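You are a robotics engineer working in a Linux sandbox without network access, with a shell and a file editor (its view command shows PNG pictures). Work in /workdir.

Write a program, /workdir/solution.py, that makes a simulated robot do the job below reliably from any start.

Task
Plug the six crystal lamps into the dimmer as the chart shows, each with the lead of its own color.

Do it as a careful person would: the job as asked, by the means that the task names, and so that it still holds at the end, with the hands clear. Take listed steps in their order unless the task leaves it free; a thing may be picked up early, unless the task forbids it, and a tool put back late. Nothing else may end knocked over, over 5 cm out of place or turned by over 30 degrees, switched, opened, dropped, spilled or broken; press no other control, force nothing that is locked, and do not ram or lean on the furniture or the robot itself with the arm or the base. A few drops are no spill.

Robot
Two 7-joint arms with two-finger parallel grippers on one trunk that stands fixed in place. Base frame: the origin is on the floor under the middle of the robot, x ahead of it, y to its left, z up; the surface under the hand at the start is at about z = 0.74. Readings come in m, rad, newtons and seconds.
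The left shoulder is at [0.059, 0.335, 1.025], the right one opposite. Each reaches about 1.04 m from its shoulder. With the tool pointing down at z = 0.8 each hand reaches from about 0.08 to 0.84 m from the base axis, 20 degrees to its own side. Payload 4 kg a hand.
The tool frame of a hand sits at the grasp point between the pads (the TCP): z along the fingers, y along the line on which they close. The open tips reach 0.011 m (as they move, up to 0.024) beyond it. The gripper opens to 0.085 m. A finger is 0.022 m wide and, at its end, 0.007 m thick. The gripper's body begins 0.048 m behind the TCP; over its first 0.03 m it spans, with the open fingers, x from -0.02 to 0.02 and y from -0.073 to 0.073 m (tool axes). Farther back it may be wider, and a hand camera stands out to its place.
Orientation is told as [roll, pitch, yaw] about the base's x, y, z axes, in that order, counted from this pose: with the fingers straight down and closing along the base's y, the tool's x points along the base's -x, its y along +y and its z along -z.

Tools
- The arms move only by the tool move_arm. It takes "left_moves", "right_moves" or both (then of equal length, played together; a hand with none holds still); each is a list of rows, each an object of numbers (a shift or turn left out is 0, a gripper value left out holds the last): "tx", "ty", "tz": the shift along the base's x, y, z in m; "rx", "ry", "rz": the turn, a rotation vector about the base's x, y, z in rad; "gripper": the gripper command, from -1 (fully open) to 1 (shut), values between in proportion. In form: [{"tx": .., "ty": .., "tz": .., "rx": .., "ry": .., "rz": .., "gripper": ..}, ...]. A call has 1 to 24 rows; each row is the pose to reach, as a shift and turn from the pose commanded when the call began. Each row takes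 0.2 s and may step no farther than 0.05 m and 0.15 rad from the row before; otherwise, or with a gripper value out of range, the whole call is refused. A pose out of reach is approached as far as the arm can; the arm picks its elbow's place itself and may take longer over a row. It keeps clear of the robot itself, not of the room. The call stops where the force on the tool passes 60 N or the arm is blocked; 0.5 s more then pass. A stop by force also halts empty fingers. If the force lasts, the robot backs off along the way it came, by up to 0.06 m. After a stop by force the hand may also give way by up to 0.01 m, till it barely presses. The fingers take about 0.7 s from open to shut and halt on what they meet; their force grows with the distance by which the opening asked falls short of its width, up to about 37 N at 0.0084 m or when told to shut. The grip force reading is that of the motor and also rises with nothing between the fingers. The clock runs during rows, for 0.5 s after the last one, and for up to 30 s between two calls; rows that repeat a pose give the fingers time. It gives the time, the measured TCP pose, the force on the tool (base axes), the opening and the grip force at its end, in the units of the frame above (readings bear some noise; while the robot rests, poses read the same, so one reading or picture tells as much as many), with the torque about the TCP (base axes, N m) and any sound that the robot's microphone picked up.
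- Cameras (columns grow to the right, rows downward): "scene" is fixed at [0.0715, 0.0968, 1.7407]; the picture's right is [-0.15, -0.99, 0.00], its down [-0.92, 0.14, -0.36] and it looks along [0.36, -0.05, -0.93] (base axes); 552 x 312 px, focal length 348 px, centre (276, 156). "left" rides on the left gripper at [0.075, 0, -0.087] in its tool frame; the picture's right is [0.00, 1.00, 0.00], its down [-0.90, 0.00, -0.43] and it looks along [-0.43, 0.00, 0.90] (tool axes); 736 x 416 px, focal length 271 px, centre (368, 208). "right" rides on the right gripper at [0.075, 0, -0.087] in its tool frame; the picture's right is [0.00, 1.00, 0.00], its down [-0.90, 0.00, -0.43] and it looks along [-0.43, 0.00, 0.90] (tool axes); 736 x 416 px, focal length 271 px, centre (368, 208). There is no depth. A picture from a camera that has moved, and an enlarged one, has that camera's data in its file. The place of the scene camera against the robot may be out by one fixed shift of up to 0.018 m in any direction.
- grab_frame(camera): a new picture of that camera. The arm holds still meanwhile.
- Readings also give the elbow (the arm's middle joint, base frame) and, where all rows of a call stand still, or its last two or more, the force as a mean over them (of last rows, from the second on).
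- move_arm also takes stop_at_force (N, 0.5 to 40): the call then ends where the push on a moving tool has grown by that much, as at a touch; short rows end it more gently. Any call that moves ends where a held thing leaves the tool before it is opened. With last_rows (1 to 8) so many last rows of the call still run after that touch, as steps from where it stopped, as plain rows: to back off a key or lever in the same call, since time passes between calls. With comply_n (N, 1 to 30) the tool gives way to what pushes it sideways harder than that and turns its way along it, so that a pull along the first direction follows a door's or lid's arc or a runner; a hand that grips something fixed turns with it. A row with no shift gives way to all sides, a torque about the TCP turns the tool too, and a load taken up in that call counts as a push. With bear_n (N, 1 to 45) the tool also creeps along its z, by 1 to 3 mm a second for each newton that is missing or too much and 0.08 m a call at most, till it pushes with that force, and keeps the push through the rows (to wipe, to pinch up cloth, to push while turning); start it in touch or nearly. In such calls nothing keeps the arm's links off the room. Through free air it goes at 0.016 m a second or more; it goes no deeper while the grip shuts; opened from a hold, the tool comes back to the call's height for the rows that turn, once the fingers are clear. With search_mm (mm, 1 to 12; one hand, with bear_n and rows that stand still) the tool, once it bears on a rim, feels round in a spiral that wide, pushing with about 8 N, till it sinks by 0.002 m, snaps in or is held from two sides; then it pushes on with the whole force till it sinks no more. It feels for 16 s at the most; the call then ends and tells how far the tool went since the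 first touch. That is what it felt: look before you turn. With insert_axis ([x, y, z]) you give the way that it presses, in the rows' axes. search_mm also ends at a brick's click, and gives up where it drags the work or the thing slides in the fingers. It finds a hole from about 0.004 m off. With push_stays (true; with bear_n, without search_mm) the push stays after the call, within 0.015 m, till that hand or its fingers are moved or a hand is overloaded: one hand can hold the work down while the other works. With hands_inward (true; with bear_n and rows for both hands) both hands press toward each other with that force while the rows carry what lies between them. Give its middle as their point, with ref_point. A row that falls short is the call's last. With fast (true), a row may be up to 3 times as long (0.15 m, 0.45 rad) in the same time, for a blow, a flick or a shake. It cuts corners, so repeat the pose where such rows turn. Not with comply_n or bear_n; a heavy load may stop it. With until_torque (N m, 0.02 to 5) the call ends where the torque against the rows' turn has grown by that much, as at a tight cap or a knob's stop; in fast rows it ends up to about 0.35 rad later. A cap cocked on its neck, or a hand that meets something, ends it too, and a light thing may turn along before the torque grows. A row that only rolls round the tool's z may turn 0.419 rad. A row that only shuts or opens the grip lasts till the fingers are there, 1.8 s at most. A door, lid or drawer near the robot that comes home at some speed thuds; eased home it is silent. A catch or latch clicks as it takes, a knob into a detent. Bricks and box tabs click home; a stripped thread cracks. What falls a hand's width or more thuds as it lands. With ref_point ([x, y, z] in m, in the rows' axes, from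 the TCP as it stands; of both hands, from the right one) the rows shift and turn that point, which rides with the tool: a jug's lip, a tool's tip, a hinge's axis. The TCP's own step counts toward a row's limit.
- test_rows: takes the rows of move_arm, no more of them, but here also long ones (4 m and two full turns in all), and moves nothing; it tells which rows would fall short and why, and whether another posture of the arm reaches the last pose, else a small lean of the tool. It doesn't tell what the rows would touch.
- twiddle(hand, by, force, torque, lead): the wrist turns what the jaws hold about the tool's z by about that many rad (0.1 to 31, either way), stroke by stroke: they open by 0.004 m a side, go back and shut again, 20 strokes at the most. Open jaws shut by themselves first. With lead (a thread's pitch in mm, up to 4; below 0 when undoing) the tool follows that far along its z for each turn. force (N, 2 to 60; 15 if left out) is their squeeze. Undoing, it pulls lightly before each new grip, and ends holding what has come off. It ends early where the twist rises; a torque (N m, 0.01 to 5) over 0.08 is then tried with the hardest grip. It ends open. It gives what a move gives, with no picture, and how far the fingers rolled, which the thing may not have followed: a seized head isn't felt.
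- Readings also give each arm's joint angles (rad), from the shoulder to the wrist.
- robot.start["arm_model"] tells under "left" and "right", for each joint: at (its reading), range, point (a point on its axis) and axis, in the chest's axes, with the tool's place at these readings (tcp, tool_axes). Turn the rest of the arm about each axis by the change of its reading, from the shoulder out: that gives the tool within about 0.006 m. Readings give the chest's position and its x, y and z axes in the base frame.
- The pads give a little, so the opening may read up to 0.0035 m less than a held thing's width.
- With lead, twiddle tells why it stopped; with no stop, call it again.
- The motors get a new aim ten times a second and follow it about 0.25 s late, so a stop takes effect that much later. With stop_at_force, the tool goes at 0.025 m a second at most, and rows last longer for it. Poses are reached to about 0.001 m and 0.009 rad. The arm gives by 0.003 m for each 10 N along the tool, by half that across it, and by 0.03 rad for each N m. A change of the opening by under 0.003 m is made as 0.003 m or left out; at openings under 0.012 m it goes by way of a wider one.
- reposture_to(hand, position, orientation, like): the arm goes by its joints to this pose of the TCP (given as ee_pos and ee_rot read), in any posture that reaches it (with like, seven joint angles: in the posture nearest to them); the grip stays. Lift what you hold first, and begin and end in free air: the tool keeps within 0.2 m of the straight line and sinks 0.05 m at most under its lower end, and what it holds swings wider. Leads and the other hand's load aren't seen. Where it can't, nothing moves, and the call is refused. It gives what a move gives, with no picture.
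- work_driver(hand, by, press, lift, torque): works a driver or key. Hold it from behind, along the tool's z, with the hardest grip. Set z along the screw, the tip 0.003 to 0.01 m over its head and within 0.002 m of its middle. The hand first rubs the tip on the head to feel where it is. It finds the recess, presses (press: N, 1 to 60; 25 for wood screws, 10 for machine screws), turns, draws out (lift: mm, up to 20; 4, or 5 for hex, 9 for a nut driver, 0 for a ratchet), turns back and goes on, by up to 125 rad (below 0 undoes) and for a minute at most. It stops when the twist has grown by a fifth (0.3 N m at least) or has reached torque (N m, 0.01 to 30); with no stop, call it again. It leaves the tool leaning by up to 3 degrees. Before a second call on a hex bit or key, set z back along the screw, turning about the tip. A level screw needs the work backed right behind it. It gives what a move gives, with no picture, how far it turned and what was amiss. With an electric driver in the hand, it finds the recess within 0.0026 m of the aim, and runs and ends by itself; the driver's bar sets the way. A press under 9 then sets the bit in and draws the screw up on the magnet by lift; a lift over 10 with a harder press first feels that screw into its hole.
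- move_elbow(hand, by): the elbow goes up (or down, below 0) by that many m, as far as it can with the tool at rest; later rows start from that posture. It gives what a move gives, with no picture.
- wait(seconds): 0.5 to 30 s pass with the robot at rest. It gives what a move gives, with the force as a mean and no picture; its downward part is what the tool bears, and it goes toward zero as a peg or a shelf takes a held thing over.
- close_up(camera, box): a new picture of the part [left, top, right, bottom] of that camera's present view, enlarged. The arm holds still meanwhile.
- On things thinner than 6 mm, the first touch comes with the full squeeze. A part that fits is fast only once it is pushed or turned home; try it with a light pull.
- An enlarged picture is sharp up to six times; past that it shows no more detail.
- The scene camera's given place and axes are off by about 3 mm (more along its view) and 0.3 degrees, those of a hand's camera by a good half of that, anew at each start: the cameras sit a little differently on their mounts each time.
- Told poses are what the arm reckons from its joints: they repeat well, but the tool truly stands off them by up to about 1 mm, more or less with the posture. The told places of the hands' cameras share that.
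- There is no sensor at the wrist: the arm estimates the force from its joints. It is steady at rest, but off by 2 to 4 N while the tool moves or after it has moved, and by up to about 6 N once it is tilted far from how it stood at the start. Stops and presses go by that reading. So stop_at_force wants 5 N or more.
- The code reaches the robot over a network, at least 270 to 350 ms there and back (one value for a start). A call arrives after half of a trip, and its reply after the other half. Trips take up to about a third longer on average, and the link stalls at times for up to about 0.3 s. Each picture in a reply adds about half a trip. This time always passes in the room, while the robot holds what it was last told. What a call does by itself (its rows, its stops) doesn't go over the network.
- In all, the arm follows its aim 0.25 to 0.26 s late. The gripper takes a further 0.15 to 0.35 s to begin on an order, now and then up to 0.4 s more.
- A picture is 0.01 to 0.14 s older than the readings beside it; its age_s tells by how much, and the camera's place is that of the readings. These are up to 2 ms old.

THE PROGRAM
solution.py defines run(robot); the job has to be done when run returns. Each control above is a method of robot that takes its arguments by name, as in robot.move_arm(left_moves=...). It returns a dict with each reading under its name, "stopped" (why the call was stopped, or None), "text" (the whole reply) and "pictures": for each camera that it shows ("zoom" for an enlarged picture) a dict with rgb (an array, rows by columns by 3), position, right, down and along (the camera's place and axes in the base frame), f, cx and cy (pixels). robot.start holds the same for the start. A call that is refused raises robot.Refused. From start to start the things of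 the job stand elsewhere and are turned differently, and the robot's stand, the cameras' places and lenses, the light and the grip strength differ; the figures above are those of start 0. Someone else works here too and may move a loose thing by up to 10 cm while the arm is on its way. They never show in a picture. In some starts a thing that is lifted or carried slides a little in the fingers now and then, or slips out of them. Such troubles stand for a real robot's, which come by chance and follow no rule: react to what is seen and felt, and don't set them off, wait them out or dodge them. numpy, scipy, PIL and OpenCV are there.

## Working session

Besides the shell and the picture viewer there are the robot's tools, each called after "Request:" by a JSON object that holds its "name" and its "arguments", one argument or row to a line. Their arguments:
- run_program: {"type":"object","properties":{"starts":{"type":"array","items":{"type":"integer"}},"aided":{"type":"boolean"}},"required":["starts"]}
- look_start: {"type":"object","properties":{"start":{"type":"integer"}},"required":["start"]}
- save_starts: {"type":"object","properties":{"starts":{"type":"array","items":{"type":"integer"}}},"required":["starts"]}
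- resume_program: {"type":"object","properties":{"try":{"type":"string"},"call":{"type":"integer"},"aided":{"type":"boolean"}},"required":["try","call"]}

Start 0 reads:
time: 0.0
left_ee_pos: [0.5055, 0.2007, 1.0484]
left_ee_rot: [0.0, 0.0, 0.0]
left_ft_force: [0.0, 0.0, 0.0]
left_moment: [0.0, 0.0, 0.0]
left_finger_gap: 0.0851
left_finger_force: 0.0
left_joint angles: [-0.171, 0.469, -0.731, 1.363, 0.311, 1.424, 2.592]
left_elbow: [0.243, 0.3691, 1.4022]
right_ee_pos: [0.399, -0.2284, 1.0989]
right_ee_rot: [0.0, -0.003, 0.0]
right_ft_force: [0.0, 0.0, 0.0]
right_moment: [0.0, 0.0, 0.0]
right_finger_gap: 0.0851
right_finger_force: 0.0
right_joint angles: [-0.737, 0.476, -1.574, 1.559, 0.478, 1.581, 2.311]
right_elbow: [0.1909, -0.4648, 1.4019]
chest position: [-0.0001, -0.0, 1.0247]
chest axes: [[1.0, 0.0, 0.0], [0.0, 1.0, 0.0], [0.0, 0.0, 1.0]]
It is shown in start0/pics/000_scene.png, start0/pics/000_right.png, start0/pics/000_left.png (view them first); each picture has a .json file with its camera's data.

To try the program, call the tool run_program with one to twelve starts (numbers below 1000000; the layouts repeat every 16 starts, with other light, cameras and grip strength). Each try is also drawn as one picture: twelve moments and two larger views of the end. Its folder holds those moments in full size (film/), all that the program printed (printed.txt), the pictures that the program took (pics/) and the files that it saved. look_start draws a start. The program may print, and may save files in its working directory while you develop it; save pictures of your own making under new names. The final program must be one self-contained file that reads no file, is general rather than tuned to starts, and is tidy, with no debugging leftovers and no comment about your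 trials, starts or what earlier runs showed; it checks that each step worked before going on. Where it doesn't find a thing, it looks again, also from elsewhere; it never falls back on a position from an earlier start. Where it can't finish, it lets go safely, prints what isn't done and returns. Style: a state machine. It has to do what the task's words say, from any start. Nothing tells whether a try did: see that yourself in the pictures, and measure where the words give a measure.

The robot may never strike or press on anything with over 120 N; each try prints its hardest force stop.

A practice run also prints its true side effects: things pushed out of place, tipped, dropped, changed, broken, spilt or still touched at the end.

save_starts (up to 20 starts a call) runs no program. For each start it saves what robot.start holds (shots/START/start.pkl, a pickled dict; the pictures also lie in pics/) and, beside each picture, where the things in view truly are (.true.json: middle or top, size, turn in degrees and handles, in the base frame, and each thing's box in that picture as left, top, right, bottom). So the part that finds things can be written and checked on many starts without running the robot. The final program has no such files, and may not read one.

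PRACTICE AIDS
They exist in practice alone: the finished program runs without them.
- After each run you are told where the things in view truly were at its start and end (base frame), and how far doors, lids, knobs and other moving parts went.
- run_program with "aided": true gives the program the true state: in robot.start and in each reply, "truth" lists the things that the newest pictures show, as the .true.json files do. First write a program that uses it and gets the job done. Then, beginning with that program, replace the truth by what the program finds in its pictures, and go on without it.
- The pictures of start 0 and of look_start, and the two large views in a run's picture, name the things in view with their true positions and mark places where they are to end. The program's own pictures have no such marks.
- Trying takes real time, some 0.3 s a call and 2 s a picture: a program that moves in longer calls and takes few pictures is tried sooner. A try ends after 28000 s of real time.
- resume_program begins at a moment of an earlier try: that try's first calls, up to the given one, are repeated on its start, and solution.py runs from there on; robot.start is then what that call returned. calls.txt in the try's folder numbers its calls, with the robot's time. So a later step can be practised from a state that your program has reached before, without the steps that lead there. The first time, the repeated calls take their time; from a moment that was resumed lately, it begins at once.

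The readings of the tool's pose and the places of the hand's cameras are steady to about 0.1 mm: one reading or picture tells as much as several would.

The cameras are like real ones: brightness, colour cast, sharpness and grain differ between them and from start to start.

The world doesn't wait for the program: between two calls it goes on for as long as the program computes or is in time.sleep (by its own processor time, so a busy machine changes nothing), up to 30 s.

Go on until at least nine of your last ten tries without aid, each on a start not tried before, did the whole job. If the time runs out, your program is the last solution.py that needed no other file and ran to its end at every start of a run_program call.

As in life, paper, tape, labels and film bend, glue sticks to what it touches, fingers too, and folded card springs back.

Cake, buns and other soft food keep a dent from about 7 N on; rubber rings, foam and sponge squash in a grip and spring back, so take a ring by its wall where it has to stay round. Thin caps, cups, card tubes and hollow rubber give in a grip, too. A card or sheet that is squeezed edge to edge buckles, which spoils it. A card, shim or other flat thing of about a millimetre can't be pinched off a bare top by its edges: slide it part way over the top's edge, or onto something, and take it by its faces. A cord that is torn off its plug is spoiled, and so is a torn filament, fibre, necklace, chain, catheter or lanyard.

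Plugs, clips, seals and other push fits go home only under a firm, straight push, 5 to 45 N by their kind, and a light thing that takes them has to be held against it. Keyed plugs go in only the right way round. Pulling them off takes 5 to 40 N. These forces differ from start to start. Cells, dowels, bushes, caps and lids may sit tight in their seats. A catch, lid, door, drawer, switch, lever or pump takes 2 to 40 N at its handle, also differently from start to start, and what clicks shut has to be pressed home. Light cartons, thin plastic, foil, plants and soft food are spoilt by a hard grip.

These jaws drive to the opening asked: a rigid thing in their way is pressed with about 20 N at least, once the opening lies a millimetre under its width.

```bash
cd /workdir; ls -laR . | head -50; cat start0/pics/*.json; nproc; free -g; python3 -c "import cv2, numpy, scipy, sys; print(cv2.__version__, numpy.__version__, scipy.__version__, sys.version)"
```

```text
.:
total 16
drwxr-xr-x  4 agent agent 4096 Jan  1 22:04 .
drwxr-xr-x 22 root  root  4096 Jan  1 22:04 ..
drwxr-xr-x  2 agent agent 4096 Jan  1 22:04 pics
drwxr-xr-x  3 agent agent 4096 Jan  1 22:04 start0

./pics:
total 8
drwxr-xr-x 2 agent agent 4096 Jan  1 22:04 .
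drwxr-xr-x 4 agent agent 4096 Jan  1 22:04 ..

./start0:
total 12
drwxr-xr-x 3 agent agent 4096 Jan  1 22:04 .
drwxr-xr-x 4 agent agent 4096 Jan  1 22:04 ..
drwxr-xr-x 2 agent agent 4096 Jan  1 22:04 pics

./start0/pics:
total 1240
drwxr-xr-x 2 agent agent   4096 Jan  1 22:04 .
drwxr-xr-x 3 agent agent   4096 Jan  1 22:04 ..
-rw-r--r-- 1 agent agent    196 Jan  1  1970 000_left.json
-rw-r--r-- 1 agent agent 486263 Jan  1  1970 000_left.png
-rw-r--r-- 1 agent agent    195 Jan  1  1970 000_right.json
-rw-r--r-- 1 agent agent 445773 Jan  1  1970 000_right.png
-rw-r--r-- 1 agent agent    196 Jan  1  1970 000_scene.json
-rw-r--r-- 1 agent agent 311990 Jan  1  1970 000_scene.png
{"position": [0.4296, 0.2008, 1.1352], "right": [0.0014, 1.0, -0.0006], "down": [0.9027, -0.001, 0.4303], "along": [0.4303, -0.0011, -0.9027], "f": 270.7, "cx": 368.0, "cy": 208.0, "age_s": 0.126}{"position": [0.3236, -0.2288, 1.1862], "right": [0.0013, 1.0, -0.0002], "down": [0.9019, -0.001, 0.432], "along": [0.432, -0.0007, -0.9019], "f": 270.7, "cx": 368.0, "cy": 208.0, "age_s": 0.128}{"position": [0.0715, 0.0968, 1.7407], "right": [-0.1479, -0.989, 0.0], "down": [-0.923, 0.138, -0.3591], "along": [0.3552, -0.0531, -0.9333], "f": 348.3, "cx": 276.0, "cy": 156.0, "age_s": 0.136}2
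               total        used        free      shared  buff/cache   available
Mem:               3           0           3           0           0           3
Swap:              0           0           0
4.12.0 2.3.5 1.16.1 3.13.15 (main, Aug  5 2026, 12:25:43) [GCC 15.3.0]
```

View /workdir/start0/pics/000_scene.png

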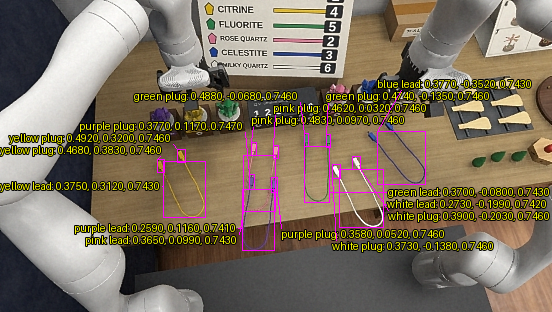

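View /workdir/start0/pics/000_right.png

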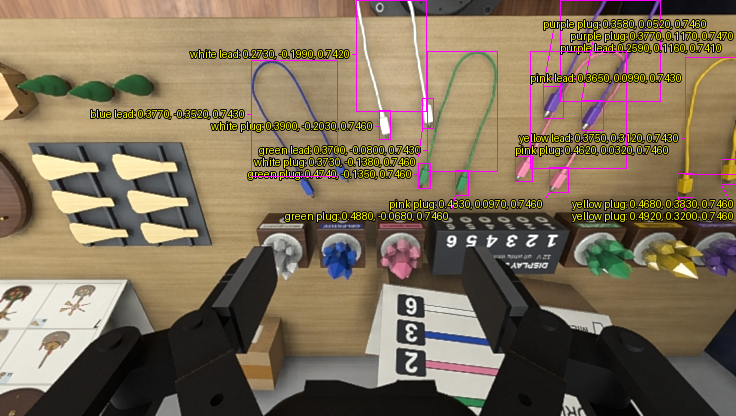

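View /workdir/start0/pics/000_left.png

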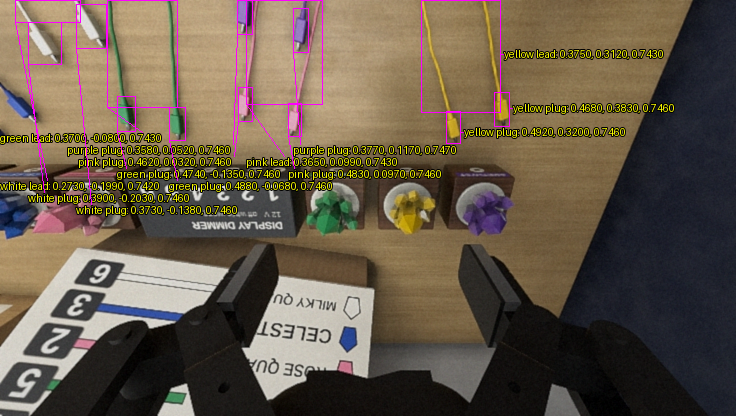

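Request:
{"name": "save_starts", "arguments": {
  "starts": [0,1,2,3,4,5,6,7,8,9,10,11,12,13,14,15]
}}

```text
shots/0: start.pkl, pics/000_scene.true.json, pics/000_right.true.json, pics/000_left.true.json
shots/1: start.pkl, pics/000_scene.true.json, pics/000_right.true.json, pics/000_left.true.json
shots/2: start.pkl, pics/000_scene.true.json, pics/000_right.true.json, pics/000_left.true.json
shots/3: start.pkl, pics/000_scene.true.json, pics/000_right.true.json, pics/000_left.true.json
shots/4: start.pkl, pics/000_scene.true.json, pics/000_right.true.json, pics/000_left.true.json
shots/5: start.pkl, pics/000_scene.true.json, pics/000_right.true.json, pics/000_left.true.json
shots/6: start.pkl, pics/000_scene.true.json, pics/000_right.true.json, pics/000_left.true.json
shots/7: start.pkl, pics/000_scene.true.json, pics/000_right.true.json, pics/000_left.true.json
shots/8: start.pkl, pics/000_scene.true.json, pics/000_right.true.json, pics/000_left.true.json
shots/9: start.pkl, pics/000_scene.true.json, pics/000_right.true.json, pics/000_left.true.json
shots/10: start.pkl, pics/000_scene.true.json, pics/000_right.true.json, pics/000_left.true.json
shots/11: start.pkl, pics/000_scene.true.json, pics/000_right.true.json, pics/000_left.true.json
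shots/12: start.pkl, pics/000_scene.true.json, pics/000_right.true.json, pics/000_left.true.json
shots/13: start.pkl, pics/000_scene.true.json, pics/000_right.true.json, pics/000_left.true.json
shots/14: start.pkl, pics/000_scene.true.json, pics/000_right.true.json, pics/000_left.true.json
shots/15: start.pkl, pics/000_scene.true.json, pics/000_right.true.json, pics/000_left.true.json
```

```bash
cd /workdir; ls -R shots/0; cat shots/0/pics/000_scene.true.json; echo; cat shots/0/pics/000_right.true.json | head -c 3000; python3 -c "
import pickle
d=pickle.load(open('shots/0/start.pkl','rb'))
for k,v in d.items():
    if k=='pictures':
        for c,p in v.items(): print(c,{a:(b if a!='rgb' else b.shape) for a,b in p.items()})
    else: print(k,repr(v))
"
```

```text
shots/0:
pics
start.pkl

shots/0/pics:
000_left.json
000_left.png
000_left.true.json
000_right.json
000_right.png
000_right.true.json
000_scene.json
000_scene.png
000_scene.true.json
{"time_s": 0.0, "things": [{"name": "yellow lead", "centre": [0.375, 0.312, 0.743], "corners": [[0.301, 0.306, 0.742], [0.319, 0.266, 0.742], [0.473, 0.312, 0.746], [0.449, 0.376, 0.746]], "top_z": 0.747, "box": [163, 161, 205, 217]}, {"name": "yellow plug", "centre": [0.468, 0.383, 0.746], "size": [0.013, 0.013, 0.046], "yaw": -69.0, "tilt": 90, "foot_top_z": [0.74, 0.753], "box": [157, 159, 164, 172]}, {"name": "yellow plug", "centre": [0.492, 0.32, 0.746], "size": [0.013, 0.013, 0.046], "yaw": -69.0, "tilt": 90, "foot_top_z": [0.74, 0.753], "box": [177, 149, 185, 162]}, {"name": "purple lead", "centre": [0.259, 0.116, 0.741], "corners": [[0.19, 0.109, 0.734], [0.338, 0.058, 0.746], [0.357, 0.123, 0.747], [0.197, 0.155, 0.734]], "top_z": 0.747, "box": [242, 189, 274, 250]}, {"name": "purple plug", "centre": [0.377, 0.117, 0.747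], "size": [0.013, 0.013, 0.046], "yaw": -106.0, "tilt": 89, "foot_top_z": [0.74, 0.753], "box": [249, 174, 254, 189]}, {"name": "purple plug", "centre": [0.358, 0.052, 0.746], "size": [0.013, 0.013, 0.046], "yaw": -106.0, "tilt": 90, "foot_top_z": [0.74, 0.753], "box": [271, 177, 277, 192]}, {"name": "pink lead", "centre": [0.365, 0.099, 0.743], "corners": [[0.296, 0.095, 0.742], [0.443, 0.038, 0.746], [0.463, 0.103, 0.746], [0.306, 0.144, 0.742]], "top_z": 0.747, "box": [243, 155, 275, 211]}, {"name": "pink plug", "centre": [0.483, 0.097, 0.746], "size": [0.013, 0.013, 0.046], "yaw": -107.0, "tilt": 90, "foot_top_z": [0.74, 0.753], "box": [251, 142, 256, 155]}, {"name": "pink plug", "centre": [0.462, 0.032, 0.746], "size": [0.013, 0.013, 0.046], "yaw": -108.0, "tilt": 90, "foot_top_z": [0.74, 0.753], "box": [273, 145, 278, 158]}, {"name": "green lead", "centre": [0.37, -0.08, 0.743], "corners": [[0.294, -0.087, 0.742], [0.454, -0.131, 0.746], [0.467, -0.064, 0.746], [0.309, -0.045, 0.742]], "top_z": 0.747, "box": [304, 146, 329, 202]}, {"name": "green plug", "centre": [0.474, -0.135, 0.746], "size": [0.013, 0.013, 0.046], "yaw": -101.0, "tilt": 90, "foot_top_z": [0.74, 0.753], "box": [326, 134, 330, 147]}, {"name": "green plug", "centre": [0.488, -0.068, 0.746], "size": [0.013, 0.013, 0.046], "yaw": -101.0, "tilt": 90, "foot_top_z": [0.74, 0.753], "box": [304, 133, 308, 146]}, {"name": "white lead", "centre": [0.273, -0.199, 0.742], "corners": [[0.2, -0.198, 0.739], [0.207, -0.239, 0.739], [0.37, -0.209, 0.746], [0.353, -0.143, 0.746]], "top_z": 0.747, "box": [339, 169, 383, 227]}, {"name": "white plug", "centre": [0.39, -0.203, 0.746], "size": [0.013, 0.013, 0.046], "yaw": -75.0, "tilt": 90, "foot_top_z": [0.74, 0.753], "box": [352, 156, 360, 169]}, {"name": "white plug",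 "centre": [0.373, -0.138, 0.746], "size": [0.013, 0.013, 0.046], "yaw": -75.0, "tilt": 90, "foot_top_z": [0.74, 0.753], "box": [332, 164, 340, 178]}, {"name": "blue lead", "centre": [0.377, -0.352, 0.743], "corners": [[0.304, -0.359, 0.742], [0.326, -0.401, 0.742], [0.475, -0.344, 0.746], [0.447, -0.283, 0.746]], "top_z": 0.747, "box": [377, 131, 425, 184]}]}
{"time_s": 0.0, "things": [{"name": "yellow lead", "centre": [0.375, 0.312, 0.743], "corners": [[0.301, 0.306, 0.742], [0.319, 0.266, 0.742], [0.473, 0.312, 0.746], [0.449, 0.376, 0.746]], "top_z": 0.747, "box": [685, 57, 736, 174]}, {"name": "yellow plug", "centre": [0.468, 0.383, 0.746], "size": [0.013, 0.013, 0.046], "yaw": -69.0, "tilt": 90, "foot_top_z": [0.74, 0.753], "box": [721, 159, 736, 184]}, {"name": "yellow plug", "centre": [0.492, 0.32, 0.746], "size": [0.013, 0.013, 0.046], "yaw": -69.0, "tilt": 90, "foot_top_z": [0.74, 0.753], "box": [677, 173, 693, 197]}, {"name": "purple lead", "centre": [0.259, 0.116, 0.741], "corners": [[0.19, 0.109, 0.734], [0.338, 0.058, 0.746], [0.357, 0.123, 0.747], [0.197, 0.155, 0.734]], "top_z": 0.747, "box": [560, 0, 660, 101]}, {"name": "purple plug", "centre": [0.377, 0.117, 0.747], "size": [0.013, 0.013, 0.046], "yaw": -106.0, "tilt": 89, "foot_top_z": [0.74, 0.753], "box": [581, 100, 603, 130]}, {"name": "purple plug", "centre": [0.358, 0.052, 0.746], "size": [0.013, 0.013, 0.046], "yaw": -106.0, "tilt": 90, "foot_top_z": [0.74, 0.753], "box": [543, 86, 563, 118]}, {"name": "pink lead", "centre": [0.365, 0.099, 0.743], "corners": [[0.296, 0.095, 0.742], [0.443, 0.038, 0.746], [0.463, 0.103, 0.746], [0.306, 0.144, 0.742]], "top_z": 0.747, "box": [530, 51, 626, 168]}, {"name": "pink plug", "centre": [0.483, 0.097, 0.746], "size": [0.013, 0.013, 0.046], "yaw": -107.0, "tilt":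 90, "foot_top_z": [0.74, 0.753], "box": [549, 167, 568, 192]}, {"name": "pink plug", "centre": [0.462, 0.032, 0.746], "size": [0.013, 0.013, 0.046], "yaw": -108.0, "tilt": 90, "foot_top_z": [0.74, 0.753], "box": [515, 156, 532, 181]}, {"name": "green lead", "centre": [0.37, -0.08, 0.743], "corners": [[0.294, -0.087, 0.742], [0.454, -0.131, 0.746], [0.467, -0.064, 0.746], [0.309, -0.045, 0.742]], "top_z": 0.747, "box": [427, 51, 497, 171]}, {"name": "green plug", "centre": [0.474, -0.135, 0.746], "size": [0.013, 0.013, 0.046], "yaw": -101.0, "tilt": 90, "foot_top_z": [0.74, 0.753], "box": [418, 163, 430, 188]}, {"name": "green plug", "centre": [0.488, -0.068, 0.746], "size": [0.013, 0.013, 0.046], "yaw": -101.0, "tilt": 90, "foot_top_z": [0.74, 0.753], "box": [455, 170, 468, 195]}, {"name": "white lead", "centre": [0.273, -0.199, 0.742], "corners": [[0.2, -0.198, 0.739], [0.207, -0.239, 0.739], [0.37, -0.209, 0.746], [0.353, -0.143, 0.746]], "top_z": 0.747, "box": [356, 0, 426, 111]}, {"name": "white plug", "centre": [0.39, -0.203, 0.746], "size": [0.013, 0.013, 0.046], "yaw": -75.0, "tilt": 90, "foot_top_z": [0.74, 0.753], "box": [379, 110, 390, 139]}, {"name": "white plug", "centre": [0.373, -0.138, 0.746], "size": [0.013, 0.013, 0.046], "yaw": -75.0, "tilt": 90, "foot_top_z": [0.74, 0.753], "box": [422, 98, 433, 128]}, {"name": "blue lead", "centre": [0.377, -0.352, 0.743], "corners": [[0.304, -0.359, 0.742], [0.326, -0.401, 0.742], [0.475, -0.344, 0.746], [0.447, -0.283, 0.746]], "top_z": 0.747, "box": [251, 60, 337, 176]}]}stopped None
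text 'time: 0.0\nleft_ee_pos: [0.5055, 0.2007, 1.0484]\nleft_ee_rot: [0.0, 0.0, 0.0]\nleft_ft_force: [0.0, 0.0, 0.0]\nleft_moment: [0.0, 0.0, 0.0]\nleft_finger_gap: 0.0851\nleft_finger_force: 0.0\nleft_joint angles: [-0.171, 0.469, -0.731, 1.363, 0.311, 1.424, 2.592]\nleft_elbow: [0.243, 0.3691, 1.4022]\nright_ee_pos: [0.399, -0.2284, 1.0989]\nright_ee_rot: [0.0, -0.003, 0.0]\nright_ft_force: [0.0, 0.0, 0.0]\nright_moment: [0.0, 0.0, 0.0]\nright_finger_gap: 0.0851\nright_finger_force: 0.0\nright_joint angles: [-0.737, 0.476, -1.574, 1.559, 0.478, 1.581, 2.311]\nright_elbow: [0.1909, -0.4648, 1.4019]\nchest position: [-0.0001, -0.0, 1.0247]\nchest axes: [[1.0, 0.0, 0.0], [0.0, 1.0, 0.0], [0.0, 0.0, 1.0]]'
time 0.0
left_ee_pos [0.5055, 0.2007, 1.0484]
left_ee_rot [0.0, 0.0, 0.0]
left_ft_force [0.0, 0.0, 0.0]
left_moment [0.0, 0.0, 0.0]
left_finger_gap 0.0851
left_finger_force 0.0
left_joint angles [-0.171, 0.469, -0.731, 1.363, 0.311, 1.424, 2.592]
left_elbow [0.243, 0.3691, 1.4022]
right_ee_pos [0.399, -0.2284, 1.0989]
right_ee_rot [0.0, -0.003, 0.0]
right_ft_force [0.0, 0.0, 0.0]
right_moment [0.0, 0.0, 0.0]
right_finger_gap 0.0851
right_finger_force 0.0
right_joint angles [-0.737, 0.476, -1.574, 1.559, 0.478, 1.581, 2.311]
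right_elbow [0.1909, -0.4648, 1.4019]
chest position [-0.0001, -0.0, 1.0247]
chest axes [[1.0, 0.0, 0.0], [0.0, 1.0, 0.0], [0.0, 0.0, 1.0]]
scene {'position': array([0.0715, 0.0968, 1.7407]), 'right': array([-0.1479, -0.989 ,  0.    ]), 'down': array([-0.923 ,  0.138 , -0.3591]), 'along': array([ 0.3552, -0.0531, -0.9333]), 'f': 348.3, 'cx': 276.0, 'cy': 156.0, 'age_s': 0.136, 'rgb': (312, 552, 3)}
right {'position': array([ 0.3236, -0.2288,  1.1862]), 'right': array([ 1.3e-03,  1.0e+00, -2.0e-04]), 'down': array([ 0.9019, -0.001 ,  0.432 ]), 'along': array([ 4.320e-01, -7.000e-04, -9.019e-01]), 'f': 270.7, 'cx': 368.0, 'cy': 208.0, 'age_s': 0.128, 'rgb': (416, 736, 3)}
left {'position': array([0.4296, 0.2008, 1.1352]), 'right': array([ 1.4e-03,  1.0e+00, -6.0e-04]), 'down': array([ 0.9027, -0.001 ,  0.4303]), 'along': array([ 0.4303, -0.0011, -0.9027]), 'f': 270.7, 'cx': 368.0, 'cy': 208.0, 'age_s': 0.126, 'rgb': (416, 736, 3)}
arm_model {'left': {'at': [-0.17104, 0.47037, -0.73059, 1.3624, 0.31067, 1.42367, 2.59164], 'range': [[-3.05433, 3.05433], [-2.19911, 2.19911], [-3.05433, 3.05433], [0.03491, 2.53073], [-3.05433, 3.05433], [-2.04204, 2.04204], [-3.05433, 3.05433]], 'point': [[0.06, 0.33, -0.1284], [0.0591, 0.3353, 0.0], [0.1519, 0.3578, 0.1875], [0.243, 0.3687, 0.377], [0.4159, 0.2557, 0.3486], [0.5051, 0.2008, 0.3331], [0.5052, 0.2005, 0.1657]], 'axis': [[0.0, 0.0, -1.0], [-0.1703, 0.9854, 0.0], [0.4465, 0.0772, 0.8914], [0.4594, 0.8352, -0.3024], [0.8436, -0.5168, -0.1457], [0.5224, 0.8527, 0.0], [0.0008, -0.0005, -1.0]], 'slides': [False, False, False, False, False, False, False], 'tcp': [0.5053, 0.2005, 0.0236], 'tool_axes': [[-1.0, -0.0003, -0.0008], [-0.0003, 1.0, -0.0005], [0.0008, -0.0005, -1.0]]}, 'right': {'at': [-0.73723, 0.4763, -1.57429, 1.55858, 0.47857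, 1.58162, 2.31082], 'range': [[-3.05433, 3.05433], [-2.19911, 2.19911], [-3.05433, 3.05433], [0.03491, 2.53073], [-3.05433, 3.05433], [-2.04204, 2.04204], [-3.05433, 3.05433]], 'point': [[0.06, -0.33, -0.1284], [0.0564, -0.334, 0.0], [0.1235, -0.4035, 0.187], [0.1907, -0.4646, 0.3769], [0.327, -0.3069, 0.3824], [0.3983, -0.2285, 0.3837], [0.3986, -0.2285, 0.2163]], 'axis': [[0.0, 0.0, 1.0], [0.6723, 0.7403, 0.0], [-0.3394, 0.3082, -0.8887], [-0.6602, 0.5949, 0.4585], [-0.6741, -0.7385, -0.0125], [-0.7386, 0.6742, -0.0022], [-0.0027, 0.0003, 1.0]], 'slides': [False, False, False, False, False, False, False], 'tcp': [0.399, -0.2285, 0.0742], 'tool_axes': [[-1.0, -0.0001, -0.0027], [-0.0001, 1.0, -0.0003], [0.0027, -0.0003, -1.0]]}}
```

```bash
cd /workdir; mkdir -p v; python3 -c "
import pickle,numpy as np,cv2
ims=[]
for s in range(16):
    d=pickle.load(open(f'shots/{s}/start.pkl','rb'))
    im=d['pictures']['scene']['rgb'][:,:,::-1].copy()
    print(s,im.shape,np.round(d['pictures']['scene']['position'],3),d['pictures']['scene']['f'],d['left_ee_pos'],d['right_ee_pos'],d['left_ee_rot'],d['right_ee_rot'],d['chest position'])
    cv2.putText(im,str(s),(5,25),0,0.8,(0,255,255),2)
    ims.append(cv2.resize(im,(552,312)))
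for k in range(2):
    a=ims[k*8:k*8+8]+[np.zeros_like(ims[0])]
    cv2.imwrite(f'v/scenes{k}.png',np.vstack([np.hstack(a[i*3:i*3+3]) for i in range(3)]))
"
```

```text
0 (312, 552, 3) [0.072 0.097 1.741] 348.3 [0.5055, 0.2007, 1.0484] [0.399, -0.2284, 1.0989] [0.0, 0.0, 0.0] [0.0, -0.003, 0.0] [-0.0001, -0.0, 1.0247]
1 (312, 552, 3) [-0.017 -0.442  1.624] 428.6 [0.4542, 0.0731, 1.102] [0.4677, -0.2766, 1.0238] [0.0, 0.0, 0.0] [0.002, 0.002, 0.002] [-0.0001, 0.0, 1.0248]
2 (312, 552, 3) [0.117 0.043 1.744] 284.0 [0.4449, 0.1156, 1.0696] [0.4122, -0.204, 1.1056] [-0.002, 0.0, -0.002] [0.002, -0.002, 0.0] [0.0001, -0.0, 1.0249]
3 (312, 552, 3) [ 0.174 -0.045  1.81 ] 318.3 [0.5035, 0.3376, 1.045] [0.4311, -0.1603, 1.1012] [0.0, -0.004, 0.0] [0.0, 0.0, 0.0] [-0.0001, -0.0, 1.0249]
4 (312, 552, 3) [ 0.169 -0.078  1.798] 306.6 [0.4137, 0.2, 1.0959] [0.4392, -0.138, 1.0971] [0.0, 0.0, 0.0] [0.0, 0.0, -0.002] [0.0, -0.0002, 1.0247]
5 (312, 552, 3) [ 0.228 -0.043  1.765] 280.2 [0.5114, 0.1847, 1.0338] [0.4329, -0.1548, 1.0674] [0.0, -0.002, 0.002] [0.005, 0.002, -0.003] [-0.0, -0.0001, 1.0248]
6 (312, 552, 3) [-0.013  0.093  2.088] 428.6 [0.5135, 0.1792, 1.0295] [0.4984, -0.2168, 1.0581] [0.0, 0.0, 0.002] [0.002, 0.0, -0.002] [-0.0, 0.0002, 1.0247]
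7 (312, 552, 3) [ 0.202 -0.107  1.775] 296.1 [0.4982, 0.2167, 1.0127] [0.4244, -0.1768, 1.063] [-0.002, 0.0, 0.002] [0.0, 0.0, 0.002] [0.0003, -0.0001, 1.025]
8 (312, 552, 3) [-0.004 -0.723  1.207] 421.2 [0.5053, 0.2, 1.0545] [0.5073, -0.1954, 1.0503] [-0.002, -0.002, -0.005] [0.0, -0.002, 0.0] [-0.0001, -0.0001, 1.0248]
9 (312, 552, 3) [ 0.286 -0.82   1.055] 414.9 [0.4184, 0.1911, 1.0712] [0.5131, -0.1788, 1.0058] [0.0, -0.004, -0.002] [0.0, 0.0, 0.002] [-0.0, 0.0001, 1.025]
10 (312, 552, 3) [-0.037 -0.023  2.112] 428.6 [0.4146, 0.1986, 1.1026] [0.423, -0.1805, 1.066] [-0.002, -0.002, 0.0] [0.002, -0.002, -0.002] [0.0001, 0.0, 1.0247]
11 (312, 552, 3) [0.119 0.069 1.76 ] 320.7 [0.4401, 0.133, 1.1059] [0.4257, -0.174, 1.0963] [0.0, 0.0, 0.0] [0.002, -0.002, 0.0] [0.0002, 0.0, 1.0248]
12 (312, 552, 3) [ 0.276 -0.043  1.783] 283.7 [0.4805, 0.2547, 1.0755] [0.4381, -0.1398, 1.0872] [0.0, -0.002, 0.004] [0.0, 0.0, 0.0] [0.0001, 0.0001, 1.0248]
13 (312, 552, 3) [ 0.089 -0.099  1.744] 304.4 [0.5136, 0.1764, 1.0056] [0.3966, -0.2315, 1.1039] [0.002, 0.0, -0.001] [0.002, 0.003, 0.0] [-0.0001, 0.0001, 1.0248]
14 (312, 552, 3) [0.076 0.004 1.785] 355.3 [0.4221, 0.1821, 1.091] [0.4044, -0.2192, 1.0863] [0.002, 0.002, 0.0] [0.002, -0.002, 0.002] [-0.0001, 0.0001, 1.0247]
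15 (312, 552, 3) [0.126 0.052 1.761] 344.0 [0.4235, 0.1787, 1.0983] [0.408, -0.2124, 1.0819] [0.0, 0.0, 0.0] [0.0, -0.002, 0.002] [0.0001, -0.0001, 1.0249]
```

View /workdir/v/scenes0.png

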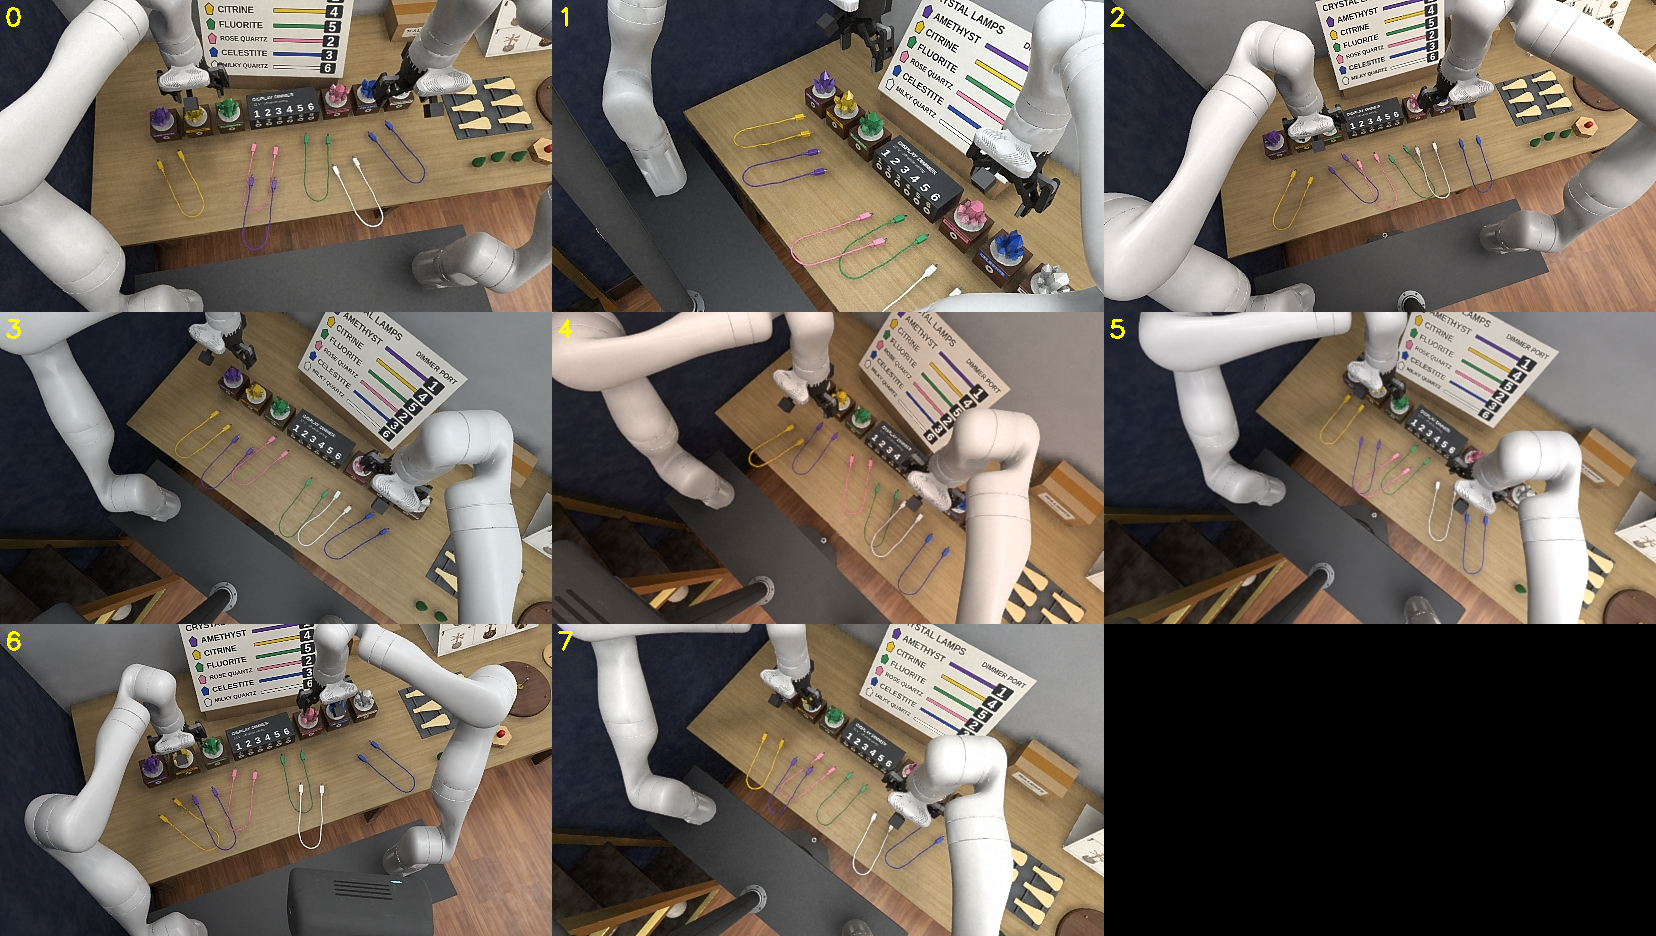

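View /workdir/v/scenes1.png

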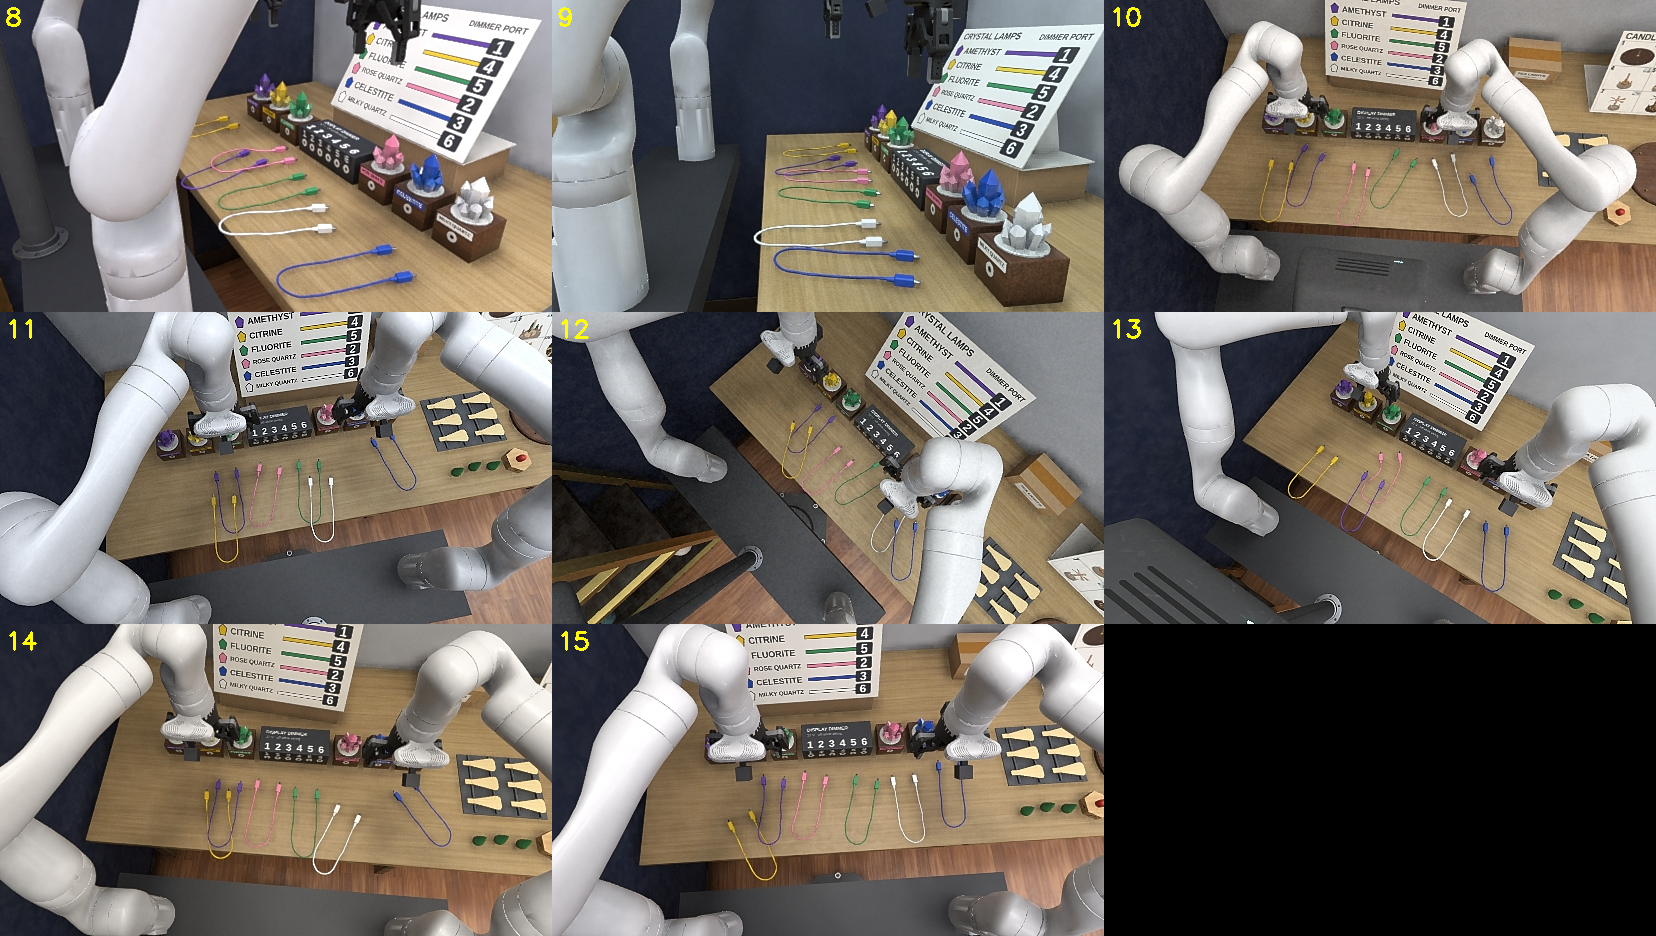

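```bash
cd /workdir; python3 -c "
import json
for s in range(16):
    seen={}
    for c in ['scene','left','right']:
        for t in json.load(open(f'shots/{s}/pics/000_{c}.true.json'))['things']:
            seen[(t['name'],tuple(t['centre']))]=t
    print(s,sorted(set(k[0] for k in seen if 'plug' not in k[0] and 'lead' not in k[0])))
    print('   ',' '.join(f\"{k[0][:2]}({k[1][0]:.3f},{k[1][1]:.3f},{k[1][2]:.3f},{t['yaw']+90:.0f},{t['tilt']})\" for k,t in sorted(seen.items(),key=lambda a:-a[0][1][1]) if 'plug' in k[0]))
"
python3 -c "
import pickle,numpy as np,cv2
ims=[]
for s in [1,4,8,9]:
    d=pickle.load(open(f'shots/{s}/start.pkl','rb'))
    ims.append(np.hstack([d['pictures'][c]['rgb'][:,:,::-1] for c in ['right','left']]))
cv2.imwrite('v/hands.png',np.vstack(ims[:3]))
"
```

```text
0 []
    ye(0.468,0.383,0.746,21,90) ye(0.492,0.320,0.746,21,90) pu(0.377,0.117,0.747,-16,89) pi(0.483,0.097,0.746,-17,90) pu(0.358,0.052,0.746,-16,90) pi(0.462,0.032,0.746,-18,90) gr(0.488,-0.068,0.746,-11,90) gr(0.474,-0.135,0.746,-11,90) wh(0.373,-0.138,0.746,15,90) wh(0.390,-0.203,0.746,15,90)
1 []
    ye(0.450,0.308,0.746,-21,90) ye(0.425,0.244,0.746,-21,90) pu(0.403,0.178,0.746,-22,90) pu(0.377,0.115,0.746,-22,90) pi(0.383,-0.057,0.746,-15,90) gr(0.443,-0.111,0.746,-14,90) pi(0.363,-0.127,0.747,-17,90) gr(0.446,-0.180,0.746,-6,90) wh(0.407,-0.247,0.746,2,90) wh(0.409,-0.315,0.746,2,90)
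2 []
    ye(0.469,0.276,0.746,-37,90) ye(0.428,0.221,0.746,-37,90) pu(0.445,0.139,0.746,29,90) pu(0.478,0.079,0.746,29,90) pi(0.437,0.035,0.746,8,90) pi(0.448,-0.032,0.746,9,90) gr(0.424,-0.084,0.746,18,90) gr(0.445,-0.148,0.746,18,90) wh(0.429,-0.185,0.746,1,90) wh(0.428,-0.253,0.746,-2,90)
3 []
    ye(0.410,0.400,0.746,-15,90) ye(0.393,0.334,0.746,-15,90) pu(0.378,0.284,0.746,-6,90) pu(0.371,0.216,0.746,-6,90) pi(0.451,0.179,0.746,-15,90) pi(0.433,0.113,0.746,-15,90) gr(0.401,-0.011,0.746,-1,90) gr(0.400,-0.079,0.746,-1,90) wh(0.422,-0.112,0.746,-1,90) wh(0.401,-0.168,0.746,-13,90)
4 []
    ye(0.403,0.335,0.746,-13,90) ye(0.388,0.269,0.746,-13,90) pu(0.480,0.260,0.746,9,90) pu(0.491,0.193,0.746,9,90) pi(0.468,0.087,0.746,32,90) pi(0.504,0.029,0.746,32,90) gr(0.453,-0.051,0.746,25,90) gr(0.481,-0.113,0.746,25,90) wh(0.473,-0.151,0.747,1,90) wh(0.476,-0.219,0.746,3,90)
5 []
    ye(0.505,0.343,0.746,1,90) ye(0.507,0.275,0.746,1,90) pu(0.404,0.192,0.746,27,90) pu(0.434,0.132,0.746,25,90) pi(0.439,0.056,0.746,-15,90) gr(0.502,0.020,0.746,-7,90) pi(0.419,-0.009,0.746,-16,90) gr(0.494,-0.047,0.746,-7,90) wh(0.447,-0.131,0.746,25,90) wh(0.476,-0.192,0.746,25,90)
6 []
    ye(0.431,0.322,0.746,34,90) ye(0.469,0.266,0.746,32,90) pu(0.456,0.209,0.746,8,90) pu(0.463,0.142,0.747,10,90) pi(0.504,0.062,0.746,-27,90) pi(0.474,0.001,0.746,-27,90) gr(0.499,-0.106,0.746,-8,90) wh(0.382,-0.129,0.747,-21,90) gr(0.489,-0.173,0.746,-8,90) wh(0.357,-0.192,0.746,-21,90)
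7 []
    ye(0.395,0.330,0.746,16,90) ye(0.414,0.265,0.746,16,90) pu(0.387,0.185,0.746,6,90) pi(0.460,0.123,0.746,-14,90) pu(0.393,0.119,0.746,1,90) pi(0.443,0.057,0.746,-13,90) gr(0.465,-0.005,0.746,-6,90) gr(0.458,-0.073,0.746,-6,90) wh(0.399,-0.159,0.746,10,90) wh(0.411,-0.226,0.746,10,90)
8 []
    ye(0.460,0.382,0.746,1,90) ye(0.461,0.314,0.746,1,90) pu(0.409,0.136,0.746,11,90) pi(0.498,0.111,0.746,-12,90) pu(0.422,0.069,0.746,11,90) pi(0.484,0.044,0.746,-12,90) gr(0.460,-0.033,0.746,-9,90) gr(0.450,-0.100,0.746,-9,90) wh(0.426,-0.160,0.746,-26,90) wh(0.396,-0.222,0.746,-26,90)
9 []
    ye(0.483,0.385,0.746,8,90) ye(0.492,0.318,0.746,8,90) pu(0.436,0.251,0.746,29,90) pu(0.467,0.191,0.746,21,90) pi(0.485,0.124,0.746,-14,90) pi(0.471,0.057,0.746,-10,90) gr(0.472,-0.020,0.746,-25,90) gr(0.443,-0.082,0.746,-25,90) wh(0.433,-0.170,0.746,-6,90) wh(0.426,-0.237,0.746,-6,90)
10 []
    ye(0.389,0.359,0.746,-5,90) ye(0.382,0.291,0.746,-5,90) pu(0.450,0.253,0.746,-25,90) pu(0.421,0.192,0.746,-25,90) pi(0.392,0.081,0.746,-4,90) pi(0.375,0.033,0.746,-8,90) gr(0.452,-0.058,0.746,-28,90) gr(0.418,-0.118,0.746,-29,90) wh(0.424,-0.188,0.746,22,90) wh(0.446,-0.251,0.746,13,90)
11 []
    ye(0.378,0.241,0.746,-4,90) pu(0.458,0.222,0.746,1,90) ye(0.371,0.174,0.746,-7,90) pu(0.458,0.154,0.746,1,90) pi(0.464,0.076,0.746,-20,90) pi(0.441,0.012,0.746,-20,90) gr(0.450,-0.055,0.746,-10,90) wh(0.386,-0.081,0.746,-9,90) gr(0.439,-0.122,0.746,-10,90) wh(0.375,-0.148,0.746,-9,90)
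12 []
    ye(0.378,0.250,0.747,33,89) pu(0.497,0.237,0.746,4,90) ye(0.416,0.193,0.747,34,89) pu(0.502,0.169,0.746,4,90) pi(0.438,0.069,0.746,-2,90) pi(0.435,0.001,0.746,-2,90) gr(0.502,-0.070,0.746,-13,90) gr(0.487,-0.136,0.746,-13,90) wh(0.459,-0.199,0.746,17,90) wh(0.478,-0.264,0.746,17,90)
13 []
    ye(0.365,0.319,0.746,-7,90) ye(0.356,0.252,0.746,-7,90) pu(0.360,0.129,0.746,3,90) pi(0.450,0.117,0.746,33,90) pu(0.364,0.061,0.747,3,89) pi(0.487,0.060,0.746,33,90) gr(0.456,-0.066,0.746,-3,90) gr(0.451,-0.134,0.746,-3,90) wh(0.426,-0.164,0.746,-3,90) wh(0.422,-0.232,0.746,-3,90)
14 []
    ye(0.412,0.249,0.746,8,90) pu(0.449,0.219,0.746,-2,90) ye(0.418,0.182,0.746,5,90) pu(0.448,0.150,0.746,-3,90) pi(0.461,0.097,0.746,-7,90) pi(0.453,0.030,0.746,-7,90) gr(0.441,-0.023,0.746,0,90) gr(0.441,-0.091,0.746,0,90) wh(0.399,-0.151,0.746,-24,90) wh(0.372,-0.214,0.746,-24,90)
15 []
    ye(0.344,0.323,0.746,26,90) ye(0.374,0.261,0.746,25,90) pu(0.480,0.225,0.746,3,90) pu(0.469,0.163,0.746,-9,90) pi(0.486,0.098,0.746,-13,90) pi(0.468,0.033,0.746,-16,90) gr(0.464,-0.061,0.746,-16,90) gr(0.445,-0.126,0.746,-16,90) wh(0.453,-0.177,0.746,3,90) wh(0.457,-0.245,0.746,3,90)
```

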